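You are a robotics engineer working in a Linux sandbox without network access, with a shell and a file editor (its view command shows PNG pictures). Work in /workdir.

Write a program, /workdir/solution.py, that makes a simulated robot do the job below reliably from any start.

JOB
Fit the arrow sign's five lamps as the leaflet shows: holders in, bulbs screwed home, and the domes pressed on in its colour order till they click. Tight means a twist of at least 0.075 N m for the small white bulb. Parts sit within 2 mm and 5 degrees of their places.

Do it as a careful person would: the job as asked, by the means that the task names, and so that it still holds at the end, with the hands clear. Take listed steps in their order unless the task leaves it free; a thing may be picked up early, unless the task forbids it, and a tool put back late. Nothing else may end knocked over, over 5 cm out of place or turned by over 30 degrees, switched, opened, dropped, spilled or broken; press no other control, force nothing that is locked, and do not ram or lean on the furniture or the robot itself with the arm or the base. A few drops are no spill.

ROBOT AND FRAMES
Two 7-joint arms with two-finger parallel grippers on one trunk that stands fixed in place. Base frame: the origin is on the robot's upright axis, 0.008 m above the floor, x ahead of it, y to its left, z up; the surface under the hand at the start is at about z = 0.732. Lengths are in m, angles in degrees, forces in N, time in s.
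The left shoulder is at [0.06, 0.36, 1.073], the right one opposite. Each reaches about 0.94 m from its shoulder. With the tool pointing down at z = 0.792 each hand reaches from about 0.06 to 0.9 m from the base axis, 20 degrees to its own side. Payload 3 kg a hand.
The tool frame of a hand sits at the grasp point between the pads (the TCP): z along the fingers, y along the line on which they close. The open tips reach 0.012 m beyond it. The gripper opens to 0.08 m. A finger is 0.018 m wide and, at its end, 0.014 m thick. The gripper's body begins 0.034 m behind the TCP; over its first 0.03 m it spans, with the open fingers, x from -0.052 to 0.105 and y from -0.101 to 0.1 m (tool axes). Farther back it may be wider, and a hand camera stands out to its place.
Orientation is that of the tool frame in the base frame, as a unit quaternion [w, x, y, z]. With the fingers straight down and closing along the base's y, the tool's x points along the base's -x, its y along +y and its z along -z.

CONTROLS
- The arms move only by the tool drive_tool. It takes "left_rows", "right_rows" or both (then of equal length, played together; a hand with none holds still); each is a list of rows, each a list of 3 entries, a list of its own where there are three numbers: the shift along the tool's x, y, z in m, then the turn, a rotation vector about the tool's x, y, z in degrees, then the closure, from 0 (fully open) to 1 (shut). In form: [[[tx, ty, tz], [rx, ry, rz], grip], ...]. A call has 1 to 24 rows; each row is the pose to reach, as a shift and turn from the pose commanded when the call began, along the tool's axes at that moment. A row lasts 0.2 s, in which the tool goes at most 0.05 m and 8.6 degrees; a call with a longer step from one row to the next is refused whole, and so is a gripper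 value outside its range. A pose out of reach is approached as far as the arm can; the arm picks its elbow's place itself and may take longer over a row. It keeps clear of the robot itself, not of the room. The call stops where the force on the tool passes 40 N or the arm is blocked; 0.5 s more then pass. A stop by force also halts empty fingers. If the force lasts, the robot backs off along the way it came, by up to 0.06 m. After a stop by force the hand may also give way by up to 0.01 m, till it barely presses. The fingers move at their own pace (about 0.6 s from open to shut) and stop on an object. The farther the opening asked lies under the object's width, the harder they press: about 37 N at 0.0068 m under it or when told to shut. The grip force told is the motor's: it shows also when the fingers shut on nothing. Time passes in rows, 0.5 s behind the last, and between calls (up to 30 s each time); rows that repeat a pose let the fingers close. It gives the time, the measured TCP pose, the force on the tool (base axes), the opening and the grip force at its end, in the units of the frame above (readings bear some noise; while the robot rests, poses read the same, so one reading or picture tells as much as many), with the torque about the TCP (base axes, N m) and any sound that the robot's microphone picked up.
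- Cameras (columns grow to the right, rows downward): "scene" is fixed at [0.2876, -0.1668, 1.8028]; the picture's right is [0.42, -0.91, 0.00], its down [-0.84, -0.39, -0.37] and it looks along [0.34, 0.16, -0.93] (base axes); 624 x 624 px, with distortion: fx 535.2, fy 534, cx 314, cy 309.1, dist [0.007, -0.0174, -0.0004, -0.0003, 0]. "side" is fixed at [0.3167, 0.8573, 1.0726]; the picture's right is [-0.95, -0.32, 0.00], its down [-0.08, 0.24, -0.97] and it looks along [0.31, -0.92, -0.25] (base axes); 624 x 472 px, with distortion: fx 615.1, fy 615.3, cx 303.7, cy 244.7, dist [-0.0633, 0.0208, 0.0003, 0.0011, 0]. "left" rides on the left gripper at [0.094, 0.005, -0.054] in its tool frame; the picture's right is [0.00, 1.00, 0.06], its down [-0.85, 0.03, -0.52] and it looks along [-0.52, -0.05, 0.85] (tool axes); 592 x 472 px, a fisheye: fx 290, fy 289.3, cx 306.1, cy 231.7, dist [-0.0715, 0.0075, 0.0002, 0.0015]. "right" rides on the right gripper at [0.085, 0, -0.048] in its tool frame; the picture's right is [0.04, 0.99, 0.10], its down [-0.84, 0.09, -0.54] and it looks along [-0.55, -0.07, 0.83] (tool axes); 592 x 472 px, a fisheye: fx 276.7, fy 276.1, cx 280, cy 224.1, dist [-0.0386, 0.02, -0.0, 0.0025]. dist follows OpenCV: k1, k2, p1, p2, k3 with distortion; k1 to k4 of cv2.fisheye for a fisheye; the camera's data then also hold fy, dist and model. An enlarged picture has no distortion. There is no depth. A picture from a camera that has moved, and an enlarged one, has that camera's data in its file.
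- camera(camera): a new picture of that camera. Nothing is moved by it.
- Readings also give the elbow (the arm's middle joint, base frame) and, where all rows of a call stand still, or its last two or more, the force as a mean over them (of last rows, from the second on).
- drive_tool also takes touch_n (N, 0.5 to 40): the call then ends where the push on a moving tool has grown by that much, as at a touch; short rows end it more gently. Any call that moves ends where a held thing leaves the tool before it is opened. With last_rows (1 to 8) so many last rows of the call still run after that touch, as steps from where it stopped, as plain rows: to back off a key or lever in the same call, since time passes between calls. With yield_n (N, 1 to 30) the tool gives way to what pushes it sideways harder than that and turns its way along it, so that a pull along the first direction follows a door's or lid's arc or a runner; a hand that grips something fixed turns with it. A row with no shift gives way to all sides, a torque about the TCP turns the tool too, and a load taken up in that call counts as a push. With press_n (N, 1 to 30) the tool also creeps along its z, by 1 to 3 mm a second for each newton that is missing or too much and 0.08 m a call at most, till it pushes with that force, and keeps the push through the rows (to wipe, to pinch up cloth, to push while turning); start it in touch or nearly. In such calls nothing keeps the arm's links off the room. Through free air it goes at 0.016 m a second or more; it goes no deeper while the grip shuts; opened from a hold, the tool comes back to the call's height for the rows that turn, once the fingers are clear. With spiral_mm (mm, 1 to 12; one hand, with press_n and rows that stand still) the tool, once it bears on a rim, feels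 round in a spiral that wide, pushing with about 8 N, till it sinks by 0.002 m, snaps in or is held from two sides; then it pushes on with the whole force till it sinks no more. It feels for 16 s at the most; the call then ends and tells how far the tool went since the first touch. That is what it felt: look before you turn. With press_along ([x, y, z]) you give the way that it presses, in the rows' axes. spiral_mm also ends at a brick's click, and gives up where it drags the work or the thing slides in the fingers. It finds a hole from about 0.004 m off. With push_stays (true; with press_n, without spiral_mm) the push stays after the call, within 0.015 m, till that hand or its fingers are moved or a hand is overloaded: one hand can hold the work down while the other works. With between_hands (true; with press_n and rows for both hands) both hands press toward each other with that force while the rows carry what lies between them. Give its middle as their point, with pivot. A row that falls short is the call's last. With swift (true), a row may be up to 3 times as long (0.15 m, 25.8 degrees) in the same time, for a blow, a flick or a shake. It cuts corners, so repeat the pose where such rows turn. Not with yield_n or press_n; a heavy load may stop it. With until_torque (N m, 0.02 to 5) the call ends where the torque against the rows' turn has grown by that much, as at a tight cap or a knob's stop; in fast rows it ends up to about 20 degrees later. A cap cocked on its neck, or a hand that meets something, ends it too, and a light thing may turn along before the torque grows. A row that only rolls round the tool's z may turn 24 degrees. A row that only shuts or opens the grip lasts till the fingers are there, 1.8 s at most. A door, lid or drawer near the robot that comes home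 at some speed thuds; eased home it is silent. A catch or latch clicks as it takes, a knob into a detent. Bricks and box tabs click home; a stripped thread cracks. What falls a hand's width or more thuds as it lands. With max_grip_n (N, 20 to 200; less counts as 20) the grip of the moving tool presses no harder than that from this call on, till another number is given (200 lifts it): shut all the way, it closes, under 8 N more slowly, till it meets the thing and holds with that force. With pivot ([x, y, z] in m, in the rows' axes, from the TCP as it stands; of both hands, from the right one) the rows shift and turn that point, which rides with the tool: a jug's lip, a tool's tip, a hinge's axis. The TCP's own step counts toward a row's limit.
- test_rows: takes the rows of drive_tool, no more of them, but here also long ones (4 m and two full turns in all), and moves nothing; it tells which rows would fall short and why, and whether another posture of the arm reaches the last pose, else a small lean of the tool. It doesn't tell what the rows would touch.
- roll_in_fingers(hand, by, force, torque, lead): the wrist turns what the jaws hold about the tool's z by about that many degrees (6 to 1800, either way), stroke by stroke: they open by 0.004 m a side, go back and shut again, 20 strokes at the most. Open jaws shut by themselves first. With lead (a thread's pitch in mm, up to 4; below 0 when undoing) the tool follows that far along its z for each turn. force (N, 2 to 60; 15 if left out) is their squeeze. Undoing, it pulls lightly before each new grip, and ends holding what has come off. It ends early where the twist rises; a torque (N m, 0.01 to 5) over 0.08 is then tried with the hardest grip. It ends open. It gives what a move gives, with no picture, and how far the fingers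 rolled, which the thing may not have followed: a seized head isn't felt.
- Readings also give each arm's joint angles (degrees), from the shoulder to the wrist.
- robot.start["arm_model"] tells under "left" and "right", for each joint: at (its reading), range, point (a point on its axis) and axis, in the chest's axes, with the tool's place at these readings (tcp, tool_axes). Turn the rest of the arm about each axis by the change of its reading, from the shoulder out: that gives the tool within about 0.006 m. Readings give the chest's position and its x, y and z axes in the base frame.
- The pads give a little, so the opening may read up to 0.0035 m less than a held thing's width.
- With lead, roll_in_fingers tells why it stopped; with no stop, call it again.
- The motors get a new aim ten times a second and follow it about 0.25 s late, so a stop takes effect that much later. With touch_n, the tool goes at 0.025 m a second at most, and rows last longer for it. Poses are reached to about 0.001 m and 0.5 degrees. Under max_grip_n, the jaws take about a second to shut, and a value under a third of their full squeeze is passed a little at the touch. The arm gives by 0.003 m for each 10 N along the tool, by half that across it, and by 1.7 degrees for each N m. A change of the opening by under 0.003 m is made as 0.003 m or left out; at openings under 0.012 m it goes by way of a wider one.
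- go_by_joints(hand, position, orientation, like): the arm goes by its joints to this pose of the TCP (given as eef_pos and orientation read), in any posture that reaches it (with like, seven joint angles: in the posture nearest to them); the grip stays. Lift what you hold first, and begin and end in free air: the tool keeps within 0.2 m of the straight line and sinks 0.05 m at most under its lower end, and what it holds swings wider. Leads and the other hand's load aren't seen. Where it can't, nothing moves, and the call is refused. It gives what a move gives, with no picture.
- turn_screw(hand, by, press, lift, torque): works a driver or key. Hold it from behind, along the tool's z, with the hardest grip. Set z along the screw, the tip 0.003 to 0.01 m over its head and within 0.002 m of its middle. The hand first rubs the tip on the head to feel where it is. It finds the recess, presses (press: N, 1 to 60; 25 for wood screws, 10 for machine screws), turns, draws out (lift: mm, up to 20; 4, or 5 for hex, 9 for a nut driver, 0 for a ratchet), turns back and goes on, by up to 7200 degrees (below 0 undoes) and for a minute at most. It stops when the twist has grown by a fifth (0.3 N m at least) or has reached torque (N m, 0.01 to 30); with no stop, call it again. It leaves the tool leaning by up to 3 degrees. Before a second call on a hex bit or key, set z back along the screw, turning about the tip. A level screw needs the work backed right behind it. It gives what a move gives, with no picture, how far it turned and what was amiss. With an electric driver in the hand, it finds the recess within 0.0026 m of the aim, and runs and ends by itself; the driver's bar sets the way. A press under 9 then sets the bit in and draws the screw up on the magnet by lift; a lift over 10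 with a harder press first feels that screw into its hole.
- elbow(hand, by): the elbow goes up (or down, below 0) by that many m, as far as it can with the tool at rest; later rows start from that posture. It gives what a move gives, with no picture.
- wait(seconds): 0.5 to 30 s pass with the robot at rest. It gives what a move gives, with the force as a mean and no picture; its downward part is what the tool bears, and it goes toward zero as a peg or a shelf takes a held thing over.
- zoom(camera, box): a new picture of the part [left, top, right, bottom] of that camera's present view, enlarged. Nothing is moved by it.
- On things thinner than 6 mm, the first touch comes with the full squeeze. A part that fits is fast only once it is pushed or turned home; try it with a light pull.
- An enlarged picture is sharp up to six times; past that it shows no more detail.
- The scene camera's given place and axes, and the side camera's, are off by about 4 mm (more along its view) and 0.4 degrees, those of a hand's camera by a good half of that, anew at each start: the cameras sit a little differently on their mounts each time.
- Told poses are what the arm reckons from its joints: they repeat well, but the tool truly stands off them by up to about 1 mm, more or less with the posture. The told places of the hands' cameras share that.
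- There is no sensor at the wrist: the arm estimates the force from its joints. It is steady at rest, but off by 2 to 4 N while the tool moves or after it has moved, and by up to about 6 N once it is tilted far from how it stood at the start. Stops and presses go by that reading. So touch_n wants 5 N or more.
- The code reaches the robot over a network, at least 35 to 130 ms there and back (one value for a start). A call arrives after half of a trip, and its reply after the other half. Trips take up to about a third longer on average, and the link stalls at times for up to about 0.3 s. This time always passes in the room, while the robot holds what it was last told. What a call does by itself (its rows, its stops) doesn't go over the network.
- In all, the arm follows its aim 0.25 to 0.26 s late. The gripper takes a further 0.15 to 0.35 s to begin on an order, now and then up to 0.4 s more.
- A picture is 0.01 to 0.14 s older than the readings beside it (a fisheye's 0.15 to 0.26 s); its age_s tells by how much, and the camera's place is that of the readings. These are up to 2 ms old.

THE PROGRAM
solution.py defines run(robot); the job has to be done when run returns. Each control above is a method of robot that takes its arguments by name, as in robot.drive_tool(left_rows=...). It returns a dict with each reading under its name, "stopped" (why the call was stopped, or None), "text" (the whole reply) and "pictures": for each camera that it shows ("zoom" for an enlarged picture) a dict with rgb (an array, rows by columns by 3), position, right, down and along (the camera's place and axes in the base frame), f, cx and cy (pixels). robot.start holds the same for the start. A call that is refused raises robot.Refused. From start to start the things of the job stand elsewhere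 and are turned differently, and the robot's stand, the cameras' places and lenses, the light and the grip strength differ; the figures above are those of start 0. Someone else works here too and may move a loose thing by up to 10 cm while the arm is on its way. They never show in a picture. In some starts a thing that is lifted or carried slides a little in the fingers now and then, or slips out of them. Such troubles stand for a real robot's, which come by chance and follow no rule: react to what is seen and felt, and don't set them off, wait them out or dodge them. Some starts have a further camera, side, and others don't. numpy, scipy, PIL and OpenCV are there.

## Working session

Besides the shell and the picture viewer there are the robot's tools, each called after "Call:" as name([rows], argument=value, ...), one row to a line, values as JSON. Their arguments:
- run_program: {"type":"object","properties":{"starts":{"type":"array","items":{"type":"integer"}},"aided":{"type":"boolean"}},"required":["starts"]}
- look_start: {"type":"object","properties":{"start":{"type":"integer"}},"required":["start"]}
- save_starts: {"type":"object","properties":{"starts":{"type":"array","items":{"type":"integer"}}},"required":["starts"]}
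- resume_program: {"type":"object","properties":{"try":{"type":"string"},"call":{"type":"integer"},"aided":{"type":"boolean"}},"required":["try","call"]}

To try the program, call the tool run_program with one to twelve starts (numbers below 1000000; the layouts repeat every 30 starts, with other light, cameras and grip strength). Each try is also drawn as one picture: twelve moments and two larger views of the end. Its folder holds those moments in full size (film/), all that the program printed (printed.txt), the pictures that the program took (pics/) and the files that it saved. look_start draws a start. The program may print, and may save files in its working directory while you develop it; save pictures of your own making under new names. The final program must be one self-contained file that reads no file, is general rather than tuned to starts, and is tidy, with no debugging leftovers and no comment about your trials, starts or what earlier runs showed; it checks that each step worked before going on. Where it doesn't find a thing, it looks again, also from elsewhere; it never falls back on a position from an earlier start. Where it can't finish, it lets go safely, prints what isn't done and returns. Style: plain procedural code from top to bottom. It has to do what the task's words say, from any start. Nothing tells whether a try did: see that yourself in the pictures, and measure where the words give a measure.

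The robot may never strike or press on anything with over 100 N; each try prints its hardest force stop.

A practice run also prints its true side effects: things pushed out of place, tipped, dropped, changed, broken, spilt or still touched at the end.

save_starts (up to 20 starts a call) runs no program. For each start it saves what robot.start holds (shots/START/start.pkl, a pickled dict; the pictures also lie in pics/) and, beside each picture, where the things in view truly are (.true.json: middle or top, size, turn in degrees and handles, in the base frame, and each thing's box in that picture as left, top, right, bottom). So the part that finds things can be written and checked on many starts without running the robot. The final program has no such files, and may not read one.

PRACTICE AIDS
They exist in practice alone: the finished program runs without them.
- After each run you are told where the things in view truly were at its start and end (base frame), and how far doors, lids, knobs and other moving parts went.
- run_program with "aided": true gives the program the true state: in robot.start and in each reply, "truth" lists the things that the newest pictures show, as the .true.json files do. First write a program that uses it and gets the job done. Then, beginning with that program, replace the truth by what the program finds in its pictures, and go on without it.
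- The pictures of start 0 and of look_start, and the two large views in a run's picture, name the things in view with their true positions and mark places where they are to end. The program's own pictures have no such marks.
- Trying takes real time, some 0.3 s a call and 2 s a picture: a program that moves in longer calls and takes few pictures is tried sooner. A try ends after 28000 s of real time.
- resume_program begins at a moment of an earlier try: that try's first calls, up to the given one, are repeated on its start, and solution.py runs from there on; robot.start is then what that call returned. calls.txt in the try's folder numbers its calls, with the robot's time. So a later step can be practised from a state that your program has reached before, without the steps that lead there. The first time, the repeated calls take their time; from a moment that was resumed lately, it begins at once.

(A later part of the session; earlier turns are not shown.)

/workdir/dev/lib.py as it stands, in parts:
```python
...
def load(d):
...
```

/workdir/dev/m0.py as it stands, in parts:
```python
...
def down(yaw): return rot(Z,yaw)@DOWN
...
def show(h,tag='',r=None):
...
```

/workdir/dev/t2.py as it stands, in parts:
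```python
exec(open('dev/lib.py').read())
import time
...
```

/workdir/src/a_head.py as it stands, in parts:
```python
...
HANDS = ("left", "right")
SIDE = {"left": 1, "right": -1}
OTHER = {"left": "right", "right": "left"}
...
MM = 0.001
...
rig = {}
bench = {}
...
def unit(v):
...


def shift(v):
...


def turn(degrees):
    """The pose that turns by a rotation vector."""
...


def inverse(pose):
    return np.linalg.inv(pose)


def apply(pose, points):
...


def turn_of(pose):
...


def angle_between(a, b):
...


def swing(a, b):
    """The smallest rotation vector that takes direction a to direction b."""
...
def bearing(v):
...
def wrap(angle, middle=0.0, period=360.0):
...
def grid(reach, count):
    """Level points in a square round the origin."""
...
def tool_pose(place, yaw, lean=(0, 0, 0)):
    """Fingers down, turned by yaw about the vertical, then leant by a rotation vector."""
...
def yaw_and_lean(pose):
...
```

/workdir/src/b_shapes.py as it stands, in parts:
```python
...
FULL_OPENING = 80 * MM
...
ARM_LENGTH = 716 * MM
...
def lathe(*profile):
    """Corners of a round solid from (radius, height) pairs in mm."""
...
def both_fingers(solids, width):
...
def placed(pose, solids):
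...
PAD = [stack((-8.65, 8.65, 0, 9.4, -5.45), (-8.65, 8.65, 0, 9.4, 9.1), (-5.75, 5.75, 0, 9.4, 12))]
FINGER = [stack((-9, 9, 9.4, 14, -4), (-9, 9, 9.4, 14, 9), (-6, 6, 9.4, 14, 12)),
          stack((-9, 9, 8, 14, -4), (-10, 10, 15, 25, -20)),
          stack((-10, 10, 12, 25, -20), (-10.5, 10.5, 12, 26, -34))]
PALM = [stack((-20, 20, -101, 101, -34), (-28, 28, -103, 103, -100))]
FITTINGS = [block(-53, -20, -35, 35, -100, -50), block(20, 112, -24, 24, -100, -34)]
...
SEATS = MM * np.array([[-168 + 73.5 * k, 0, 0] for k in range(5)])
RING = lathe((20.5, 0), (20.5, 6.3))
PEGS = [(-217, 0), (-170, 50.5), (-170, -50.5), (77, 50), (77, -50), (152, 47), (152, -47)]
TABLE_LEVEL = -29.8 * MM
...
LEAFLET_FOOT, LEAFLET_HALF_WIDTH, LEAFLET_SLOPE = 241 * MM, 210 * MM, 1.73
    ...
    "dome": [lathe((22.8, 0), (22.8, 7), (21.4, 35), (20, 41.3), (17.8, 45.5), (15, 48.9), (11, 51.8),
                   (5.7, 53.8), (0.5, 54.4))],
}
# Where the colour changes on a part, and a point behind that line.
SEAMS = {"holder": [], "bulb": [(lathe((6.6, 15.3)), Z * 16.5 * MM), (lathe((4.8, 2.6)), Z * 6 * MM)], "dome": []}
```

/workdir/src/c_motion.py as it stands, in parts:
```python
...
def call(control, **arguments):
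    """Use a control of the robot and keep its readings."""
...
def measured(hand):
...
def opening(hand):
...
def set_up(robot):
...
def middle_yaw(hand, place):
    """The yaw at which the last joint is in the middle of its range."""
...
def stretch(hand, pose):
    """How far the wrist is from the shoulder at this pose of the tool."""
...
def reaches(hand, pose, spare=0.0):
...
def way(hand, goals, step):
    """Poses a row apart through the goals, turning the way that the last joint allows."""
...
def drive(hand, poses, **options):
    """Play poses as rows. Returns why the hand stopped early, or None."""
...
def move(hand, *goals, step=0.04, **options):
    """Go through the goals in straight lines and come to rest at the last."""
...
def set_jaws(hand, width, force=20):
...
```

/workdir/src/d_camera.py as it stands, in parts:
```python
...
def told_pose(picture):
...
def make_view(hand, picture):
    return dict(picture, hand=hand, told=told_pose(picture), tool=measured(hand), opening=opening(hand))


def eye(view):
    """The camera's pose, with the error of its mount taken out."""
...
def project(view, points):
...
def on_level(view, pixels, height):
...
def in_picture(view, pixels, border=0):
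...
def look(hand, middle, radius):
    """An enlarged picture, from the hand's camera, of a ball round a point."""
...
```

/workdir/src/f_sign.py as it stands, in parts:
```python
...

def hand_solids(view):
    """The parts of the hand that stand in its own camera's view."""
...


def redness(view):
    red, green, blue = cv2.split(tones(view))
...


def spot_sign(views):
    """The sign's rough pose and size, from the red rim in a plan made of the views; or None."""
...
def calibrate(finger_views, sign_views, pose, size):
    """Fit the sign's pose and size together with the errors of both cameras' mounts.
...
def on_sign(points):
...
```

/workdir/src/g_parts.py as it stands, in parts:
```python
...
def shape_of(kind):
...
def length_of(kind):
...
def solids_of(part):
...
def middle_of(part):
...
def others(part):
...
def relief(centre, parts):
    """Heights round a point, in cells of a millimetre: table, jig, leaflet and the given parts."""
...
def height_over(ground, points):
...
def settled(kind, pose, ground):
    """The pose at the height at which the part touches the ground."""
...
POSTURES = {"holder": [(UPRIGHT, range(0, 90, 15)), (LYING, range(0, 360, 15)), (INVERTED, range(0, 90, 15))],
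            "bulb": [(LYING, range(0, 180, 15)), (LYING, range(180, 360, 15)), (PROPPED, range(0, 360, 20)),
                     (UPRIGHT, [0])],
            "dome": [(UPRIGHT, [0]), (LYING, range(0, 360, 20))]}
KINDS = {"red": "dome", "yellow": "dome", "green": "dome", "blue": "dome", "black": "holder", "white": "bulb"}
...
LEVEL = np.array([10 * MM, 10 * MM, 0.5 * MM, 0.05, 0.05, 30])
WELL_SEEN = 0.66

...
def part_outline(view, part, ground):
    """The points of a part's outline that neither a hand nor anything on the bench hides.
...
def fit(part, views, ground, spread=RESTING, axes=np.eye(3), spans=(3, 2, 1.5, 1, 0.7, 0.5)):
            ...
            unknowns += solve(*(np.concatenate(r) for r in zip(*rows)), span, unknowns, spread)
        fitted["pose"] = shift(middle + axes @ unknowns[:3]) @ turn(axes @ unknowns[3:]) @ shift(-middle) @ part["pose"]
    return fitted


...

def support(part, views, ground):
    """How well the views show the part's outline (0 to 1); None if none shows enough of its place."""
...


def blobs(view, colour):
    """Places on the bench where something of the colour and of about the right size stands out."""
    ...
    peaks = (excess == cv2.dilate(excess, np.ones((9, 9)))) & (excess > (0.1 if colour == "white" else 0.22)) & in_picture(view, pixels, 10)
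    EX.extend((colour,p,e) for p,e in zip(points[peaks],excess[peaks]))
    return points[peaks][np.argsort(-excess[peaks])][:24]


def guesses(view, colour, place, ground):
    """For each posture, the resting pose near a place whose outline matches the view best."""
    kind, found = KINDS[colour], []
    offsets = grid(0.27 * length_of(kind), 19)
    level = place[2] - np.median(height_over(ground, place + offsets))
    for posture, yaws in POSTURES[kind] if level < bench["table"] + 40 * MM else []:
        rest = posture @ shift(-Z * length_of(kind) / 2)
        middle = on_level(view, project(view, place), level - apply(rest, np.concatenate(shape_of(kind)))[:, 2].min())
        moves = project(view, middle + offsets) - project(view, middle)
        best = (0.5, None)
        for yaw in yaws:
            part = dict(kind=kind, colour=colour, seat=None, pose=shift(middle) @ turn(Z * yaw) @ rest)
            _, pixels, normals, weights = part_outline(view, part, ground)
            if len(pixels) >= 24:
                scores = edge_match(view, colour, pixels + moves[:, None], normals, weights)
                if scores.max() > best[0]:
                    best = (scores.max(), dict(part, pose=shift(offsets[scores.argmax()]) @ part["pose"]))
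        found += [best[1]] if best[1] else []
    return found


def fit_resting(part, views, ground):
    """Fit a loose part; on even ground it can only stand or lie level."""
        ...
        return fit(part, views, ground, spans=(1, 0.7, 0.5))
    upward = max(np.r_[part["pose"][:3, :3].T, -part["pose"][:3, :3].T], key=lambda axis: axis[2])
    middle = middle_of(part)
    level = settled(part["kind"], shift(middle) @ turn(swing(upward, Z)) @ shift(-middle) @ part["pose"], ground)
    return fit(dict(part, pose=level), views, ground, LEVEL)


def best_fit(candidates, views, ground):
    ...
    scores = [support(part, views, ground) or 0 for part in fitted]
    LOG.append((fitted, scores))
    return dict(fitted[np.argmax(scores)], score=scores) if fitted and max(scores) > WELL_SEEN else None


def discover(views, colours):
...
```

View /workdir/tmp/a.png

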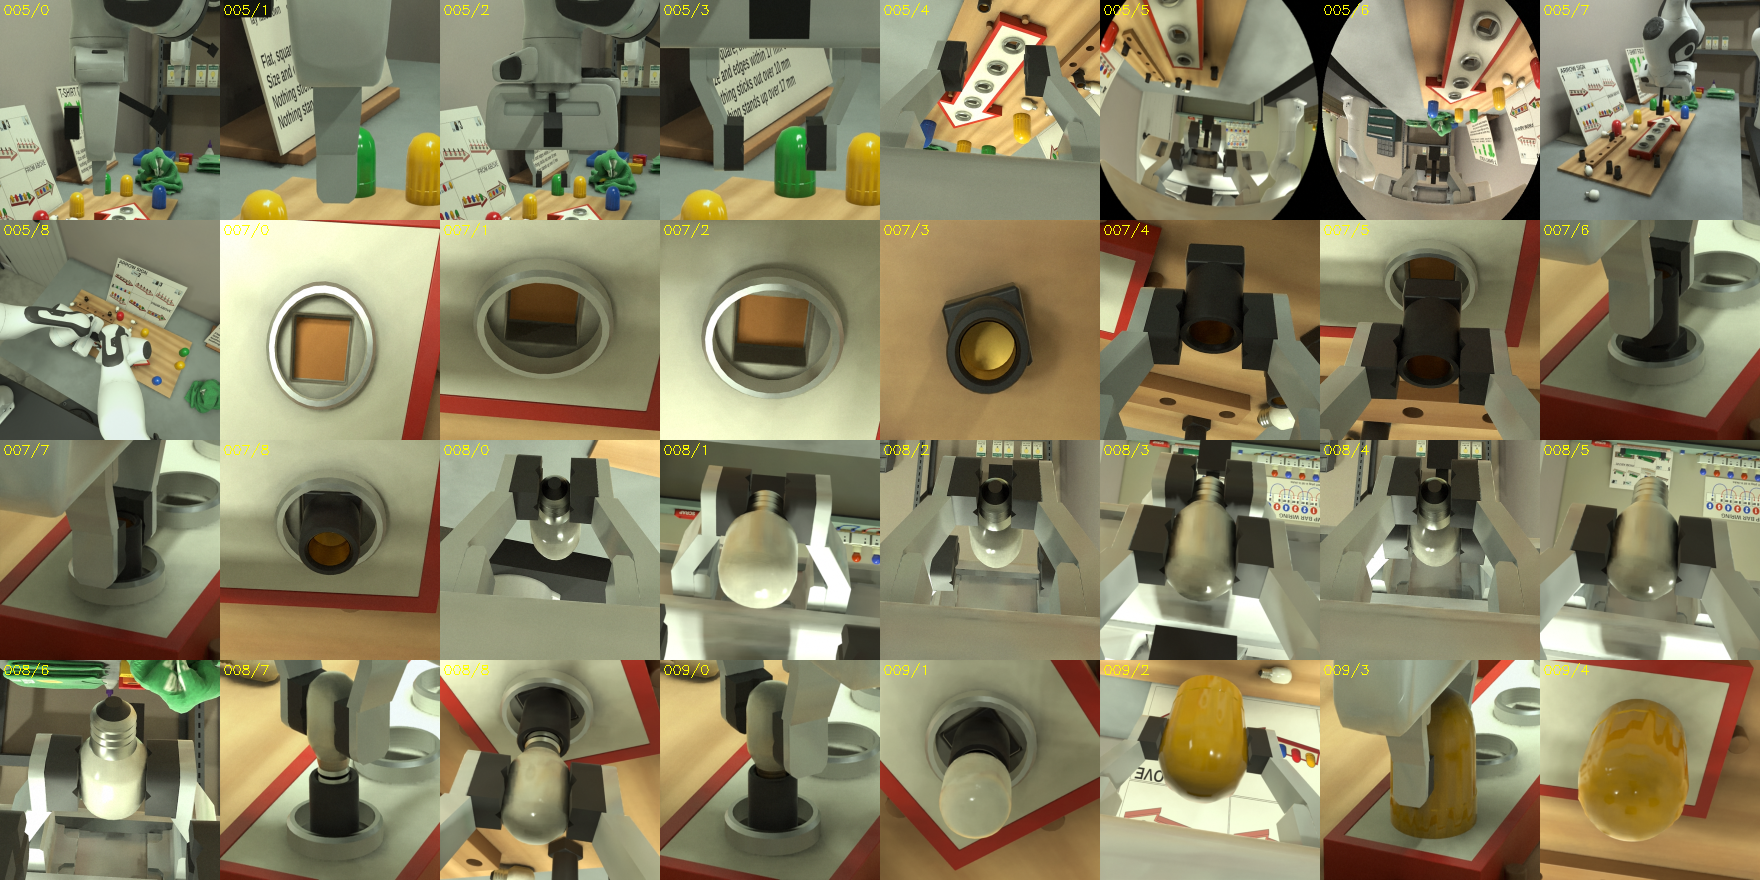

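```bash
cd /workdir && python3 - <<'E'
s=open('src/b_shapes.py').read()
s=s.replace('''                   (5.7, 53.8), (0.5, 54.4))],
''','''                   (5.7, 53.8), (0.5, 54.4))],
    "ring": [RING],
''').replace('''"dome": []}''','''"dome": [],
         "ring": [(lathe((17.2, 6.3)), -Z), (lathe((19.3, 6.3)), -Z)]}''').replace("RING = lathe((20.5, 0), (20.5, 6.3))","RING = lathe((20.5, 0), (20.5, 5), (19.3, 6.3))")
open('src/b_shapes.py','w').write(s)

s=open('src/c_motion.py').read()
s=s.rstrip()+'''


def go(hand, *goals, **options):
    """A move that has to arrive."""
    stopped = move(hand, *goals, **options)
    if stopped:
        raise RuntimeError(f"the {hand} hand stopped: {stopped}")


def at_least(pose, height):
    return shift(Z * max(height - pose[2, 3], 0)) @ pose


def aloft(pose):
    """The pose, raised till the hand and its load clear everything on the bench."""
    return at_least(pose, bench["table"] + 0.135)


def stand_aside(hand, y):
    """Take a hand out of the way of the other, which is to work at y."""
    clear = max(SIDE[hand] * y + 0.42, 0.36)
    if SIDE[hand] * rig["aim"][hand][1, 3] < SIDE[hand] * y + 0.34:
        go(hand, aloft(rig["aim"][hand]), tool_pose([0.38, SIDE[hand] * clear, bench["table"] + 0.22], -45 * SIDE[hand]))


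def travel(hand, goal):
    """Go to a pose: straight if it is close by, else up, over the bench and down."""
    here = rig["aim"][hand]
    if np.linalg.norm((goal - here)[:2, 3]) < 0.025 and np.linalg.norm(turn_of(inverse(here) @ goal)) < 20:
        go(hand, goal)
    else:
        go(hand, aloft(here), aloft(goal), goal)


'''
open('src/c_motion.py','w').write(s)

s=open('src/d_camera.py').read()
s=s.replace('''    return dict(picture, hand=hand, told=told_pose(picture), tool=measured(hand), opening=opening(hand))''','''    """A picture with its camera's pose and with the parts of the hands that may stand in its way."""
    hands = placed(measured(hand), PALM + both_fingers(PAD + FINGER, opening(hand)))
    other = measured(OTHER[hand])
    if angle_between(other[:3, 3] - picture["position"], picture["along"]) < 50:
        hands += placed(other, both_fingers(PAD + FINGER, opening(OTHER[hand])))
    return dict(picture, hand=hand, told=told_pose(picture), tool=measured(hand), opening=opening(hand), hands=hands)''')
s=s.rstrip()+'''


def viewpoint(hand, target, yaw, back, up):
    """The tool's pose that puts its camera so far back from a point and over it, or as near as it reaches."""
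    ahead = turn(Z * yaw)[:3, 0]
    lean = np.cross(ahead, Z) * max(np.degrees(np.arctan2(back, up)) - 38, 0)
    pose = tool_pose(target - back * ahead + up * Z, yaw, lean) @ shift(-rig["mount"][hand][:3, 3])
    while stretch(hand, pose) > ARM_LENGTH - 0.015:
        pose = shift(0.01 * unit(rig["shoulder"][hand] - pose[:3, 3]) * [1, 1, 0]) @ pose
    return pose


'''
open('src/d_camera.py','w').write(s)

s=open('src/f_sign.py').read()
a=s.index("def hand_solids"); b=s.index("def redness")
s=s[:a]+s[b:]
open('src/f_sign.py','w').write(s)
open('dev/lib.py','a').write('''def hand_solids(view): return placed(view["tool"], both_fingers(PAD + FINGER, view["opening"]) + PALM)
''')

s=open('src/g_parts.py').read()
a=s.index("def support"); b=s.index("def blobs")
s=s[:a]+'''def best_match(candidates, offsets, views, ground):
    """The score and the candidate, shifted by one of the offsets, whose outline matches the views best.

    The candidate is None where no view shows enough of it.
    """
    best = (0, None)
    for part in candidates:
        scores, middle = [], middle_of(part)
        for view in views:
            _, pixels, normals, weights = part_outline(view, part, ground)
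            moves = project(view, middle + offsets) - project(view, middle)
            if len(pixels) >= 20:
                scores.append(edge_match(view, part["colour"], pixels + moves[:, None], normals, weights))
        if scores:
            mean = np.mean(scores, axis=0)
            if best[1] is None or mean.max() > best[0]:
                best = (mean.max(), dict(part, pose=shift(offsets[mean.argmax()]) @ part["pose"]))
    return best


def support(part, views, ground):
    """How well the views show the part's outline (0 to 1); None if none shows enough of its place."""
    whole = [view for view in views if in_picture(view, project(view, np.concatenate(solids_of(part)))).mean() > 0.8]
    matches = [best_match([part], grid(1.5 * MM, 7) @ eye(view)[:3, :3].T, [view], ground) for view in whole]
    scores = [score for score, match in matches if match]
    return np.mean(scores) if scores else None


'''+s[b:]
a=s.index("def guesses"); b=s.index("def fit_resting")
s=s[:a]+'''def guesses(view, colour, place, ground):
    """For each posture, the resting pose near a place whose outline matches the view best."""
    kind, found = KINDS[colour], []
    offsets = grid(0.27 * length_of(kind), 23)
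    level = place[2] - np.median(height_over(ground, place + offsets))
    for posture, yaws in POSTURES[kind] if level < bench["table"] + 40 * MM else []:
        rest = posture @ shift(-Z * length_of(kind) / 2)
        middle = on_level(view, project(view, place), level - apply(rest, np.concatenate(shape_of(kind)))[:, 2].min())
        turned = [dict(kind=kind, colour=colour, seat=None, pose=shift(middle) @ turn(Z * yaw) @ rest) for yaw in yaws]
        found.append(best_match(turned, offsets, [view], ground))
    return [part for score, part in found if score > 0.45]


def levelled(part):
    """The part's pose, turned about its middle to stand or lie level."""
    upward = max(np.r_[part["pose"][:3, :3].T, -part["pose"][:3, :3].T], key=lambda axis: axis[2])
    return about(middle_of(part), swing(upward, Z)) @ part["pose"]


'''+s[b:]
s=s.replace('''    upward = max(np.r_[part["pose"][:3, :3].T, -part["pose"][:3, :3].T], key=lambda axis: axis[2])
    middle = middle_of(part)
    level = settled(part["kind"], shift(middle) @ turn(swing(upward, Z)) @ shift(-middle) @ part["pose"], ground)
    return fit(dict(part, pose=level), views, ground, LEVEL)''','''    return fit(dict(part, pose=settled(part["kind"], levelled(part), ground)), views, ground, LEVEL)''')
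s=s.replace('''shift(middle + axes @ unknowns[:3]) @ turn(axes @ unknowns[3:]) @ shift(-middle) @ part["pose"]''','''shift(axes @ unknowns[:3]) @ about(middle, axes @ unknowns[3:]) @ part["pose"]''')
s=s.replace("    EX.extend((colour,p,e) for p,e in zip(points[peaks],excess[peaks]))\n","").replace("    LOG.append((fitted, scores))\n","").replace("dict(fitted[np.argmax(scores)], score=scores)","fitted[np.argmax(scores)]").replace("WELL_SEEN = 0.66","WELL_SEEN = 0.62")
open('src/g_parts.py','w').write(s)
s=open('src/a_head.py').read()
s=s.replace('''def inverse(''','''def about(point, degrees):
    return shift(point) @ turn(degrees) @ shift(-np.asarray(point))


def inverse(''')
open('src/a_head.py','w').write(s)
E
cat > src/i_survey.py <<'E'
# ---------------------------------------------------------------- looking over the bench

def look_from(hand, target, yaw, back, up, radius):
    pose = viewpoint(hand, target, yaw, back, up)
    stand_aside(OTHER[hand], pose[1, 3])
    travel(hand, pose)
    return look(hand, target, radius)


def scan(offset, far_yaw):
    """Overlapping views of the jig and of the table round it, each hand taking its own side."""
    views = []
    for hand in HANDS:
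        outward = SIDE[hand] * np.sign(bench["jig"][1, 0])
        for across, yaw, alongs in ((-0.13, 0, (0.41, 0.25, 0.09)), (0.12, far_yaw, (0.07, 0.23, 0.39))):
            for along in alongs:
                target = apply(bench["jig"], [outward * (along + offset), across - offset * (across < 0), TABLE_LEVEL])
                views.append(look_from(hand, target, -yaw * SIDE[hand], 0.07, 0.33, 0.2))
    return views


def find_sign():
    """Spot the sign from where the hands are; failing that, from higher up."""
    views = [make_view(hand, rig["robot"].start["pictures"][hand]) for hand in HANDS]
    for x in (0.5, 0.68, None):
        spotted = spot_sign(views)
        if spotted:
            return spotted
        views = []
        for hand in HANDS if x else []:
            go(hand, tool_pose([x, 0.22 * SIDE[hand], 1.15], 0))
            views.append(make_view(hand, call("camera", camera=hand)["pictures"][hand]))
    raise RuntimeError("the sign was not found")


def survey():
    """Find the sign, true up the cameras and list the parts."""
    pose, size = find_sign()
    bench.update(jig=pose, size=size, table=pose[2, 3] + TABLE_LEVEL, leaflet=LEAFLET_FOOT, parts=[], lost=[], failed=[])
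    finger_views = []
    for hand in HANDS:
        go(hand, tool_pose([0.4, 0.45 * SIDE[hand], pose[2, 3] + 0.25], 0))
        for width in (0.03, FULL_OPENING):
            set_jaws(hand, width)
            call("wait", seconds=0.5)
            finger_views.append(look(hand, measured(hand)[:3, 3], width / 2 + 0.02))
    views = scan(0, 100)
    if calibrate(finger_views, views, pose, size) < 0.7:
        views += scan(0.05, 50)
        if calibrate(finger_views, views, *(spot_sign(views) or (pose, size))) < 0.6:
            raise RuntimeError("the sign could not be measured")
    bench.update(jig=bench["sign"], table=on_sign(Z * TABLE_LEVEL)[2])
    discover(views, KINDS)


def read_leaflet():
    """The domes' colours from tail to point, once two views agree on them. They also tell where the leaflet stands."""
    readings = []
    for hand, yaw, back in (("left", -25, 0.22), ("right", 20, 0.22), ("right", 0, 0.16), ("left", -10, 0.28)):
        view = look_from(hand, apply(bench["jig"], [0.06, bench["leaflet"] + 0.05, 0.05]), yaw, back, 0.22, 0.19)
        reading = arrow_on_leaflet(view)
        if reading and "white" not in reading[0]:
            for colours, sight, origin in readings:
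                if colours == reading[0]:
                    disc = crossing([origin, eye(view)[:3, 3]], [sight, reading[1]])
                    bench["leaflet"] = apply(inverse(bench["jig"]), disc)[1] - (disc[2] - bench["table"]) / LEAFLET_SLOPE
                    return colours
            readings.append((*reading, eye(view)[:3, 3]))
    raise RuntimeError("the leaflet could not be read")


def loose_parts():
    return [part for part in bench["parts"] if part["seat"] is None]


def missing_colours():
    known = [part["colour"] for part in bench["parts"] + list(rig["held"].values()) if part]
    return [colour for colour in KINDS if known.count(colour) < bench["needed"].count(colour)]


def forget(part):
    bench["parts"] = others(part)
    bench["lost"].append(middle_of(part))


def refresh(view, but=None):
    """Bring the list of loose parts up to date with what a view shows."""
    for part in loose_parts():
        if part is not but and in_picture(view, project(view, middle_of(part)), 30):
            score = support(part, [view], relief(middle_of(part), others(part)))
            if score is not None and score < 0.45:
                forget(part)
    discover([view], missing_colours())


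def look_for_lost():
    """Look round the places where parts were last known, from two sides if need be."""
    while bench["lost"] and missing_colours():
        place = np.r_[bench["lost"].pop()[:2], bench["table"]]
        hand = "left" if place[1] > 0 else "right"
        for yaw, up in ((10, 0.27), (110, 0.33)):
            if missing_colours():
                discover([look_from(hand, place, -yaw * SIDE[hand], 0.06, up, 0.62 * up)], missing_colours())
    bench["lost"] = []


def look_everywhere(round_number):
    """Survey the bench anew, each time from other places."""
    bench["parts"] = [part for part in bench["parts"] if part["seat"] is not None]
    discover(scan(0.06 * (round_number % 3), (60, 110)[round_number % 2]), KINDS)


E
cat > src/j_plan.py <<'E'
# ---------------------------------------------------------------- choosing a grip
# A part is fitted from a grip on its head, along its axis. From a grip on its foot the other hand
# can take it that way. Any other grip only serves to carry it to a free spot.

HEAD = {"holder": 29.6 * MM, "bulb": 31 * MM, "dome": 34 * MM}
SQUEEZE = {"holder": 40, "bulb": 25, "dome": 45}
ALL_ROUND = range(0, 360, 15)
# Use, height on the axis (mm), width (mm), turns of the hand, how far that point is past the TCP (mm), cost.
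GRIPS = {
    ("holder", "upright"): [("head", 24, 20, ALL_ROUND, [5.6], 0)],
    ("holder", "inverted"): [("foot", 5, 21, [0, 90, 180, 270], [6], 0)],
    ("holder", "lying"): [("foot", 2.5, 21, [0], [4, 7], 0), ("carry", 5, 21, [0, 180], [4, 7], 0),
                          ("carry", 21, 20, [0, 180], [4, 7], 0), ("carry", 14.8, 30, [90, 270], [4, 9], 0.5)],
    ("bulb", "upright"): [("head", 27, 21, ALL_ROUND, [4], 0)],
    ("bulb", "inverted"): [("foot", 8, 13, ALL_ROUND, [7], 0)],
    ("bulb", "lying"): [("foot", 4.5, 13, [0], [3, 7], 0), ("carry", 5, 13, [0, 180], [3, 7], 0.3),
                        ("carry", 27.5, 21, [0, 180], [4, 7], 0),
                        ("carry", 27.5, 24, [20, 160, 200, 340], [4, 7], 0.6),
                        ("carry", 28.5, 30, [40, 140, 220, 320], [4, 7], 1.5),
                        ("carry", 20.5, 41, [90, 270], [4, 7], 1), ("carry", 20.5, 41, [80, 100, 260, 280], [4], 2)],
    ("dome", "upright"): [("head", 30, 44, ALL_ROUND, [4], 0)],
    ("dome", "inverted"): [("foot", 5, 46, ALL_ROUND, [2], 0)],
    ("dome", "lying"): [("foot", 6, 46, [0], [3], 0), ("carry", 22, 45, [0, 180], [3], 0)],
}
USE_COST = {"head": 0, "foot": 1, "carry": 4}
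GAP_COST = {5: 0, 3: 0.6, 2: 3.2, 1: 7}


def spread_over(solids, spacing):
    """Points all over solids that were stacked from rectangles."""
    points = []
    for solid in solids:
        layers = solid.reshape(-1, 4, 3)
        for lower, upper in zip(layers, layers[1:]):
            for layer in np.linspace(lower, upper, 2 + int(abs(upper - lower).max() / spacing / 2)):
                xs, ys = (np.linspace(a, b, 2 + int(abs(b - a) / spacing)) for a, b in zip(layer[0, :2], layer[3, :2]))
                points += [[x, y, layer[0, 2]] for x in xs for y in ys]
    return np.array(points)


FINGER_POINTS = spread_over(PAD + FINGER, 5 * MM)
BODY_POINTS = spread_over(PALM + FITTINGS, 14 * MM)


def widened(ground):
    """The height map with everything on it grown by so many millimetres."""
    origin, heights = ground
    return {n: (origin, cv2.dilate(heights, cv2.getStructuringElement(cv2.MORPH_ELLIPSE, (2 * n + 1, 2 * n + 1))))
            for n in (1, 2, 3, 5, 12)}


def room_for(pose, width, maps):
    """The gap (mm) that the open fingers can leave to either side, and the cost of its tightness; or None."""
    body = apply(pose, BODY_POINTS)
    if height_over(maps[5], body).min() < 4 * MM:
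        return None
    for gap, cost in GAP_COST.items():
        fingers = apply(pose, np.concatenate(both_fingers([FINGER_POINTS], width + 2 * (gap + 0.5) * MM)))
        if height_over(maps[gap], fingers).min() > 1.2 * MM:
            return gap + 0.5, cost + (height_over(maps[12], body).min() < 9 * MM)
    return None


def possible_grips(part):
    """Every grip in the table for a part as it lies: use, pose of the tool, width and cost."""
    axis = part["pose"][:3, 2]
    if abs(axis[2]) > 0.75:
        posture, frame = ("upright", turn(Y * 180)) if axis[2] > 0 else ("inverted", np.eye(4))
    else:
        level = unit(np.cross(Z, axis))
        posture, frame = "lying", np.eye(4)
        frame[:3, :3] = part["pose"][:3, :3].T @ np.c_[-axis, level, np.cross(-axis, level)]
    leans = [(roll, pitch) for roll in ((0, -7, 7, -14, 14) if posture == "lying" else (0,))
             for pitch in (0, -10, 10, -20, 20, -30, 30, -40, 40)]
    for use, height, width, twists, depths, cost in GRIPS[part["kind"], posture]:
        centre = part["pose"] @ shift(Z * height * MM * bench["size"]) @ frame
        for twist in twists:
            for roll, pitch in leans:
                pose = centre @ turn(Z * twist) @ turn(X * roll) @ turn(Y * pitch)
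                serves = pitch == 0 or (use == "foot" and posture == "lying" and -30 <= pitch < 0)
                for k, depth in enumerate(depths):
                    yield (use if serves else "carry", pose @ shift(-Z * depth * MM), width * MM * bench["size"],
                           cost + 0.8 * k + abs(roll) / 14 + (np.degrees(np.arccos(min(-pose[2, 2], 1))) / 20) ** 2)


def choose_grip(part, hands, fitters):
    """The best grip by one of the hands on a part that one of the fitters is to fit; or None."""
    options = []
    for use, pose, width, cost in possible_grips(part):
        for hand in hands:
            served = use if (hand if use == "head" else OTHER[hand]) in fitters else "carry"
            options.append(dict(hand=hand, use=served, pose=pose, width=width, cost=cost + USE_COST[served]))
    maps, best = widened(relief(middle_of(part), others(part))), None
    for grip in sorted(options, key=lambda option: option["cost"]):
        hand, pose = grip["hand"], grip["pose"]
        if best and grip["cost"] >= best["cost"]:
            break
        room = pose[2, 2] < -0.78 and reaches(hand, pose, 4 * MM) and room_for(pose, grip["width"], maps)
        if room:
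            wrist = wrap(yaw_and_lean(pose)[0] - middle_yaw(hand, pose[:3, 3]))
            change = np.linalg.norm(turn_of(inverse(rig["aim"][hand]) @ pose)) if len(hands) == 1 else 0
            grip["cost"] += room[1] + (wrist / 170) ** 2 + min(change / 50, 0.8)
            grip["cost"] += max(0, 1 - (ARM_LENGTH - stretch(hand, pose)) / 0.025)
            grip["cost"] += 2 * sum(abs(pose - failed)[:3, :3].max() < 0.3 and abs(pose - failed)[:3, 3].max() < 0.01
                                    for failed in bench["failed"])
            if not best or grip["cost"] < best["cost"]:
                best = dict(grip, part=part, opening=grip["width"] + 2 * room[0] * MM)
    return best


def best_grip(parts, fitters):
    grips = [choose_grip(part, HANDS, fitters) for part in parts]
    return min(filter(None, grips), key=lambda grip: grip["cost"], default=None)


E
cat > src/k_handle.py <<'E'
# ---------------------------------------------------------------- picking up, passing over, setting down

IN_FINGERS = np.array([4 * MM, 0.7 * MM, 4 * MM, 1, 10, 2])


def in_hand(hand):
    """The part that a hand holds, at its present pose."""
    part = rig["held"][hand]
    if opening(hand) < 6 * MM:
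        raise RuntimeError(f"the {part['kind']} slipped from the {hand} hand")
    part["pose"] = measured(hand) @ part["grip"]
    return part


def close_on(hand, part, width):
    """Shut the jaws, which centre the part between them, and check that they hold it."""
    set_jaws(hand, 0, SQUEEZE[part["kind"]])
    if not 0.62 * width < opening(hand) < width + 4 * MM:
        held_width = opening(hand)
        set_jaws(hand, max(width, held_width) + 6 * MM)
        raise RuntimeError(f"the {hand} hand closed to {held_width / MM:.0f} mm on the {part['kind']}")
    grip = inverse(measured(hand)) @ part["pose"]
    centre = grip[:3, 3] - grip[:3, 2] * (grip[:3, 3] @ grip[:3, 2])
    if abs(grip[1, 2]) < 0.2:
        grip = shift(-Y * centre[1]) @ about(centre, swing(grip[:3, 2], grip[:3, 2] * [1, 0, 1])) @ grip
    rig["held"][hand] = dict(part, grip=grip, seat=None)


def let_go(hand):
    set_jaws(hand, min(opening(hand) + 10 * MM, FULL_OPENING))
    rig["held"][hand] = None


def pick_up(grip, fitters):
    """Come down on a part, looking at it twice on the way, and lift it. Returns the grip as it was taken."""
    hand, part, views = grip["hand"], grip["part"], []
    stand_aside(OTHER[hand], grip["pose"][1, 3])
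    for height, radius in ((0.115, 0.125), (0.06, 0.06)):
        travel(hand, shift(Z * height) @ grip["pose"])
        views.append(look(hand, middle_of(part), radius))
        if len(views) == 1:
            refresh(views[0], but=part)
        ground = relief(middle_of(part), others(part))
        found = best_fit([part] + guesses(views[-1], part["colour"], middle_of(part), ground), views, ground)
        if not found or (support(found, views[-1:], ground) or 1) < 0.5:
            forget(part)
            raise RuntimeError(f"the {part['colour']} {part['kind']} is not where it was")
        part.update(found)
        grip = choose_grip(part, [hand], fitters)
        if not grip:
            raise RuntimeError(f"no room for the {hand} hand at the {part['kind']}")
    pose = grip["pose"]
    upward = unit(Z - pose[:3, 1] * pose[2, 1])
    bench["failed"].append(pose)
    travel(hand, shift(0.05 * upward) @ pose)
    set_jaws(hand, grip["opening"])
    go(hand, pose, step=5 * MM, touch_n=8)
    close_on(hand, part, grip["width"])
    bench["parts"] = others(part)
    go(hand, shift(0.03 * upward) @ pose, aloft(shift(0.03 * upward) @ pose), step=0.02)
    in_hand(hand)
    bench["failed"].pop()
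    return grip


def free_spot():
    """A place on the table before the jig that both hands reach, clear of the other parts."""
    spots = apply(bench["jig"], [[x, y, 0] for x in np.arange(-0.4, 0.41, 0.02) for y in (-0.18, -0.23)])
    gaps = np.min([np.linalg.norm((spots - middle_of(part))[:, :2], axis=1) for part in bench["parts"]], axis=0)
    costs = np.linalg.norm(spots[:, :2] - [0.45, 0], axis=1) + 10 * np.maximum(0.14 - gaps, 0)
    return np.r_[spots[costs.argmin(), :2], bench["table"]]


def set_down(hand):
    """Put the held part on a free spot, turned so that either hand can take it."""
    part, spot, options = in_hand(hand), free_spot(), []
    level = shift(spot - middle_of(part)) @ levelled(part)
    level = settled(part["kind"], level, relief(spot, []))
    for yaw in ALL_ROUND:
        pose = about(spot, Z * yaw) @ level
        tool = pose @ inverse(part["grip"])
        wrists = [wrap(yaw_and_lean(tool)[0] - middle_yaw(hand, spot))]
        if abs(pose[2, 2]) < 0.5:
            wrists += [wrap(bearing(pose[:3, 2]) - middle_yaw(taker, spot)) for taker in HANDS]
        options.append((np.abs(wrists).max(), tool))
    tool = min(options, key=lambda option: option[0])[1]
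    stand_aside(OTHER[hand], spot[1])
    travel(hand, shift(Z * 0.018) @ tool)
    move(hand, tool, step=2 * MM, touch_n=6)
    bench["parts"].append(in_hand(hand))
    let_go(hand)
    go(hand, shift(Z * 0.03) @ tool, aloft(tool), step=0.02)


def refit_held(hand, views, ground):
    """See how the part now sits in the fingers: it may have slid along the pads or swung between them."""
    part, tool = in_hand(hand), measured(hand)
    swung = [dict(part, pose=about(apply(tool, 3 * MM * Z), tool[:3, 1] * angle) @ part["pose"]) for angle in range(-42, 43, 3)]
    offsets = grid(9 * MM, 25) @ tool[:3, [0, 2, 1]].T
    slid = best_match(swung, np.concatenate([offsets + side * tool[:3, 1] for side in (-0.8 * MM, 0, 0.8 * MM)]), views, ground)[1]
    fits = [fit(start, views, ground, IN_FINGERS, tool[:3, :3], (2, 1.5, 1, 0.7, 0.5)) for start in (part, slid or part)]
    scores = [support(fitted, views, ground) or 0 for fitted in fits]
    if max(scores) < 0.4:
        raise RuntimeError(f"the {part['kind']} is not seen in the {hand} hand")
    part["grip"] = inverse(tool) @ fits[int(scores[1] > scores[0] + 0.04)]["pose"]
    return in_hand(hand)


def meeting_pose(hand, angle):
    """A hand's pose for passing a part over, with this angle between the two hands."""
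    return tool_pose([0.46, 0, bench["table"] + 0.16], -90 * SIDE[hand], -X * SIDE[hand] * angle / 2)


def head_pose(part, near):
    """The pose of the tool that holds a part by its head and is turned least from a given one."""
    pose = turn(swing(near[:3, 2], -part["pose"][:3, 2])) @ near
    pose[:3, 3] = apply(part["pose"], Z * HEAD[part["kind"]] * bench["size"])
    return pose


def hand_over(giver):
    """The giver holds a part out by its foot, and the other hand takes it by its head."""
    taker, part = OTHER[giver], in_hand(giver)
    angle = angle_between(Z, -part["grip"][:3, 2])
    width = GRIPS[part["kind"], "upright"][0][2] * MM * bench["size"]
    stand_aside(taker, 0)
    travel(giver, meeting_pose(giver, angle))
    set_jaws(taker, width + 0.018)
    pose = head_pose(in_hand(giver), meeting_pose(taker, angle))
    go(taker, aloft(rig["aim"][taker]), shift(Y * SIDE[taker] * 0.1) @ pose @ shift(-Z * 0.06), pose @ shift(-Z * 0.05))
    middle = middle_of(in_hand(giver))
    part = refit_held(giver, [look(hand, middle, 0.06) for hand in HANDS], relief(middle, []))
    if angle_between(Z, -part["grip"][:3, 2]) < 76:
        raise RuntimeError(f"the {part['kind']} has swung too far in the {giver} hand")
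    pose = head_pose(part, pose)
    go(taker, pose @ shift(-Z * 0.035))
    go(taker, pose, step=4 * MM, touch_n=8)
    close_on(taker, in_hand(giver), width)
    let_go(giver)
    away = rig["aim"][giver] @ shift(-Z * 0.05)
    go(giver, away, shift(Y * SIDE[giver] * 0.1) @ away, step=0.025)
    stand_aside(giver, 0)
    return taker


E
cat > src/l_fit.py <<'E'
# ---------------------------------------------------------------- fitting the parts

# Heights of a part's foot over the sign's face: where it first can meet something, and when it is home.
ENTRY = {"holder": 6.3 * MM, "bulb": 19.4 * MM, "dome": 47 * MM}
HOME = {"holder": -10.2 * MM, "bulb": 6 * MM, "dome": 0.0}
THREAD_PITCH = 2.8
TIGHT = 0.11


def seat_pose(seat, height=0.0):
    return bench["sign"] @ shift((SEATS[seat] + Z * height) * bench["size"])


def fitters_of(seat):
    """The hands that reach a seat with the fingers straight down."""
    stretches = {hand: stretch(hand, tool_pose(seat_pose(seat, 0.015)[:3, 3], 0)) for hand in HANDS}
    return [hand for hand in HANDS if stretches[hand] <= max(ARM_LENGTH - 0.025, min(stretches.values()))]


def ring_offset(view, seat, axes, screens):
    """How far a view shows a seat's ring from where it is thought to be, along the first two axes."""
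    ring = dict(kind="ring", colour="white", pose=seat_pose(seat))
    ground = relief(middle_of(ring), [part for part in bench["parts"] if part["seat"] != seat])
    ground = (ground[0], np.where(ground[1] < ring["pose"][2, 3] + 8 * MM, 0, ground[1]))
    screened = dict(view, hands=view["hands"] + screens)
    score, found = best_match([ring], grid(7 * MM, 41) @ axes.T, [screened], ground)
    if score < 0.4:
        raise RuntimeError(f"seat {seat + 1} is not seen")
    found = fit(found, [screened], ground, np.array([2 * MM, 2 * MM, 1e-6, 1e-3, 1e-3, 1e-3]), axes, (0.6, 0.5))
    return (found["pose"] - ring["pose"])[:3, 3]


def seat_views(hand, seat, part):
    """Views of a seat and a part at it from both hands, tied to each other by the seat's ring."""
    middle = (seat_pose(seat)[:3, 3] + middle_of(part)) / 2
    screens = [solid for other in bench["parts"] if other["seat"] == seat for solid in solids_of(other)] + solids_of(part)
    own, second = look(hand, middle, 0.065), look(OTHER[hand], middle, 0.07)
    offset = ring_offset(own, seat, np.eye(3), screens)
    bench["sign"] = shift(offset) @ bench["sign"]
    for other in bench["parts"]:
        if other["seat"] is not None:
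            other["pose"] = shift(offset) @ other["pose"]
    second["told"] = shift(-ring_offset(second, seat, eye(second)[:3, :3], screens)) @ second["told"]
    return [own, second]


def watch(hand, seat):
    """Bring a hand's camera to where it sees a seat from the side."""
    travel(hand, viewpoint(hand, seat_pose(seat)[:3, 3], -52 * SIDE[hand], 0.38, 0.17))


def over_seat(hand, seat, height):
    """The tool's pose that holds its part upright over a seat, square to it, with the foot at a height."""
    part = in_hand(hand)
    turns = range(0, 360, 90 if part["kind"] == "holder" else 1)
    poses = [seat_pose(seat, height) @ turn(Z * yaw) @ inverse(part["grip"]) for yaw in turns]
    near = np.linalg.norm((poses[0] - rig["aim"][hand])[:2, 3]) < 0.02
    wanted = rig["aim"][hand] if near else tool_pose([0, 0, 0], -12 * SIDE[hand])
    return max(poses, key=lambda pose: pose[:3, 1] @ wanted[:3, 1])


def line_up(hand, seat):
    """Hold the part just over its seat, and correct its place by what both cameras show."""
    height = ENTRY[in_hand(hand)["kind"]] + 0.02
    place = seat_pose(seat)[:3, 3]
    stand_aside(OTHER[hand], place[1])
    travel(hand, over_seat(hand, seat, height))
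    watch(OTHER[hand], seat)
    for _ in range(3):
        part = refit_held(hand, seat_views(hand, seat, in_hand(hand)), relief(place, []))
        if angle_between(-Z, part["grip"][:3, 2]) > 12 or part["grip"][2, 3] > HEAD[part["kind"]] + 7 * MM:
            raise RuntimeError(f"the {part['kind']} sits askew in the {hand} hand")
        error = np.linalg.norm((part["pose"] - seat_pose(seat))[:2, 3])
        if error < 2.5 * MM and angle_between(Z, part["pose"][:3, 2]) < 4:
            return
        go(hand, over_seat(hand, seat, height))


def foot_height(hand):
    return (in_hand(hand)["pose"] - bench["sign"])[2, 3] / bench["size"]


def press(hand, force, rows, **options):
    """Push straight down. Returns the robot's report."""
    along = -rig["aim"][hand][2, :3]
    drive(hand, [rig["aim"][hand]] * rows, press_n=force, press_along=along.tolist(), **options)
    return rig["reply"]["text"]


def insert_holder(hand, seat):
    go(hand, over_seat(hand, seat, ENTRY["holder"] + 3 * MM), step=0.01)
    move(hand, over_seat(hand, seat, HOME["holder"] - 2 * MM), step=1.5 * MM, touch_n=6)
    if foot_height(hand) > HOME["holder"] + 5 * MM:
        press(hand, 20, 10, spiral_mm=3)
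    press(hand, 25, 6)
    if foot_height(hand) > HOME["holder"] + 2 * MM:
        raise RuntimeError("the holder did not go into its pocket")
    let_go(hand)


def twist(hand, by, **options):
    """Roll what is between the jaws, following its thread. Returns the robot's report."""
    reply = call("roll_in_fingers", hand=hand, by=by, force=15, lead=np.sign(by) * THREAD_PITCH * bench["size"], **options)
    rig["aim"][hand] = measured(hand)
    rig["closure"][hand] = float(np.clip(1 - opening(hand) / FULL_OPENING, 0, 1))
    return reply["text"]


def screw_bulb(hand, seat):
    go(hand, over_seat(hand, seat, ENTRY["bulb"] + 4 * MM), step=0.01)
    move(hand, over_seat(hand, seat, HOME["bulb"] + 2 * MM), step=1.5 * MM, touch_n=5)
    if foot_height(hand) > ENTRY["bulb"] - 7 * MM:
        press(hand, 8, 10, spiral_mm=3)
    if foot_height(hand) > ENTRY["bulb"] - 6 * MM:
        raise RuntimeError("the bulb did not enter its holder")
    rig["held"][hand] = None
    if not any("rose to the torque" in twist(hand, 900, torque=TIGHT) for _ in range(3)):
        raise RuntimeError("the bulb did not come tight")


def press_dome(hand, seat):
    go(hand, over_seat(hand, seat, ENTRY["dome"] + 4 * MM), over_seat(hand, seat, 12 * MM), step=0.01)
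    move(hand, over_seat(hand, seat, HOME["dome"] - 2 * MM), step=1.5 * MM, touch_n=6)
    report = rig["reply"]["text"]
    for force in (20, 30):
        if "snap" not in report:
            report = press(hand, force, 8)
    if "snap" not in report:
        raise RuntimeError("the dome did not click")
    let_go(hand)


def check_seated(hand, seat, colour):
    """With the hand lifted, see that the part stands home in its seat."""
    go(hand, shift(Z * 0.06) @ rig["aim"][hand], step=0.015)
    kind = KINDS[colour]
    part = dict(kind=kind, colour=colour, seat=seat, pose=seat_pose(seat, HOME[kind]))
    views, ground = seat_views(hand, seat, part), relief(middle_of(part), [])
    part["pose"] = seat_pose(seat, HOME[kind])
    seen = fit(part, views, (ground[0], np.minimum(ground[1], bench["sign"][2, 3])), np.array([MM, MM, 5 * MM, 3, 3, 3]))
    note("seated", kind, (seen["pose"] - part["pose"])[:3, 3] / MM, angle_between(Z, seen["pose"][:3, 2]), support(seen, views, ground))
    bench["parts"].append(part)


E
cat > src/z_run.py <<'E'
# ---------------------------------------------------------------- the job

def take(colour, seat):
    """Get a part of the colour by its head into a hand that reaches the seat. Returns that hand."""
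    for _ in range(6):
        look_for_lost()
        wanted, fitters = [part for part in loose_parts() if part["colour"] == colour], fitters_of(seat)
        if not wanted:
            bench["searches"] += 1
            if bench["searches"] > 6:
                raise LookupError(f"no {colour} {KINDS[colour]} is to be found")
            look_everywhere(bench["searches"])
            continue
        grip = best_grip(wanted, fitters)
        if not grip or grip["cost"] > 9:
            in_the_way = [part for part in loose_parts() if part["colour"] != colour
                          and any(np.linalg.norm(middle_of(part) - middle_of(one)) < 0.11 for one in wanted)]
            clearing = best_grip(in_the_way, [])
            if clearing:
                grip, fitters = clearing, []
        if not grip:
            raise LookupError(f"no {colour} {KINDS[colour]} lies where a hand can take it")
        grip = pick_up(grip, fitters)
        if grip["use"] != "carry":
            return grip["hand"] if grip["use"] == "head" else hand_over(grip["hand"])
        set_down(grip["hand"])
    raise RuntimeError(f"no good grip on a {colour} {KINDS[colour]}")


def recover():
    """After a mishap: lift both hands clear, note what has slipped out, and put down what is still held."""
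    for hand in sorted(HANDS, key=lambda name: rig["held"][name] is not None):
        here = rig["aim"][hand] = measured(hand)
        back = here @ shift(-Z * 0.04)
        move(hand, back, aloft(back), step=0.02)
        if rig["held"][hand] and opening(hand) < 6 * MM:
            rig["held"][hand] = None
            bench["lost"].append(here[:3, 3])
    for hand in HANDS:
        if rig["held"][hand]:
            set_down(hand)


def fit_part(colour, seat):
    """Fit one part, starting afresh after each mishap."""
    for attempt in range(8):
        try:
            if attempt:
                recover()
            hand = take(colour, seat)
            line_up(hand, seat)
            {"holder": insert_holder, "bulb": screw_bulb, "dome": press_dome}[KINDS[colour]](hand, seat)
            check_seated(hand, seat, colour)
            return
        except (RuntimeError, rig["robot"].Refused) as mishap:
            print(f"Lamp {seat + 1}: {mishap}")
    raise LookupError(f"the {KINDS[colour]} of lamp {seat + 1} could not be fitted")


def run(robot):
    set_up(robot)
    try:
        survey()
        bench.update(needed=["black"] * 5 + ["white"] * 5 + read_leaflet(), searches=0)
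        for step, colour in enumerate(bench["needed"]):
            fit_part(colour, step % 5)
        print("All five lamps are fitted.")
    except (LookupError, RuntimeError, robot.Refused) as reason:
        print("Not done:", reason)
        import traceback; traceback.print_exc()
    for hand in HANDS:
        stand_aside(hand, SIDE[hand] * 0.1)
E
cat > dev/t5.py <<'E'
exec(open('dev/lib.py').read())
import time
for s in sys.argv[1:]:
    d=f'runs/010_start{s}'; st,V=load(d); b,rig['mount_error']=pickle.load(open(d+'/cal.pk','rb')); bench.update(b)
    bench.update(leaflet=LEAFLET_FOOT,jig=bench['sign'],parts=[],failed=[],table=bench['sign'][2,3]+TABLE_LEVEL*bench['size'])
    if not os.path.exists(d+'/parts.pk'):
        for v in V: v['hands']=hand_solids(v)
        discover([v for v in V if 'model' not in v and v['id'] not in (0,1,13,14,9,22)],KINDS); pickle.dump(bench['parts'],open(d+'/parts.pk','wb'))
    bench['parts']=pickle.load(open(d+'/parts.pk','rb')); out=[]; t0=time.time(); n=len(bench['parts'])
    for k,c in enumerate(['black']*5+['white']*5+['yellow','red','blue','yellow','green']):
        g=best_grip([p for p in bench['parts'] if p['colour']==c],fitters_of(k%5))
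        if not g: out.append('NONE'); continue
        out.append(f"{g['hand'][0]}{g['use'][0]}{g['cost']:.1f}"+(f"/w{g['width']/MM:.0f}+{(g['opening']-g['width'])/2/MM:.0f}/{angle_between(-Z,g['pose'][:3,2]):.0f}" if g['cost']>5 else '')); bench['parts']=others(g['part'])
    print(s,n,' '.join(out),round(time.time()-t0,1))
E
python3 dev/t5.py 5 30 1 2 11 & python3 dev/t5.py 13 14 19 25 28 > tmp/o2.txt; wait; cat tmp/o2.txt
```

```text
5 15 lh0.0 lh0.0 lh0.0 lc4.1 rc6.1/w20+3/10 lc4.2 rc4.7 lc4.9 lc6.9/w40+3/10 lc8.8/w40+6/30 rh0.0 rh0.3 rh0.3 rh0.5 rh0.4 2.5
30 15 lh0.0 rh0.0 lh0.0 lh0.0 lh0.0 lf1.5 lc4.0 rc6.6/w22+5/7 rc8.4/w31+6/7 NONE rh0.0 rh0.5 rh0.0 rh0.0 rh0.0 2.5
1 15 lh0.0 lh0.0 rh1.0 rc4.2 lc4.3 rc4.0 rc5.7/w25+5/0 lc5.7/w42+3/0 lc6.0/w31+6/11 NONE rh0.7 rh0.0 rh0.0 rc4.4 rh0.0 2.4
2 15 lh0.0 lh0.0 lh0.0 rh0.0 lh0.5 lf1.3 lc4.1 lc5.0/w24+6/0 lc7.9/w24+6/7 NONE rh0.0 rh0.0 rh0.0 rh0.0 rh0.3 2.4
11 15 lh0.0 lh0.0 lh0.0 lh0.0 NONE lc4.0 lc4.0 lf3.1 lc4.6 lc7.9/w40+5/0 lh0.0 lh0.0 rh0.0 rh0.0 rh0.0 1.8
13 15 lh0.0 rh0.0 lh0.0 rh0.0 lc4.4 lc4.2 rc5.3/w40+5/10 lc5.6/w40+3/0 lc8.1/w30+5/20 NONE lh0.0 lh0.0 rh0.0 rh0.0 rh0.0 2.5
14 15 rh0.0 rh0.0 rh0.0 lc4.6 lc5.0/w20+6/20 rf4.2 lc5.1/w40+6/0 rc8.8/w29+2/1 rc9.7/w40+6/30 lc14.0/w24+1/7 rh0.0 rh0.0 rh0.0 rh0.4 rh0.0 2.9
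19 15 lh0.0 lh0.0 lh0.0 rh0.0 lh0.0 rf2.3 lf1.1 lf1.2 lc4.1 lc5.3/w42+6/10 rc4.0 lh0.0 rh0.0 rh0.0 rh0.0 1.0
25 15 rh0.0 lh0.0 lh0.0 rh0.5 lc4.3 rf2.9 lc4.2 lc6.9/w41+3/0 rc7.1/w41+6/0 NONE rh0.0 rh0.0 rh0.0 rh0.0 rh0.0 2.6
28 15 lh0.0 lh0.0 rh0.0 lh0.0 rc4.7 lh0.0 lf2.2 lc4.8 NONE NONE rh0.0 rh0.0 rh0.0 rh0.0 rh0.0 3.4
```

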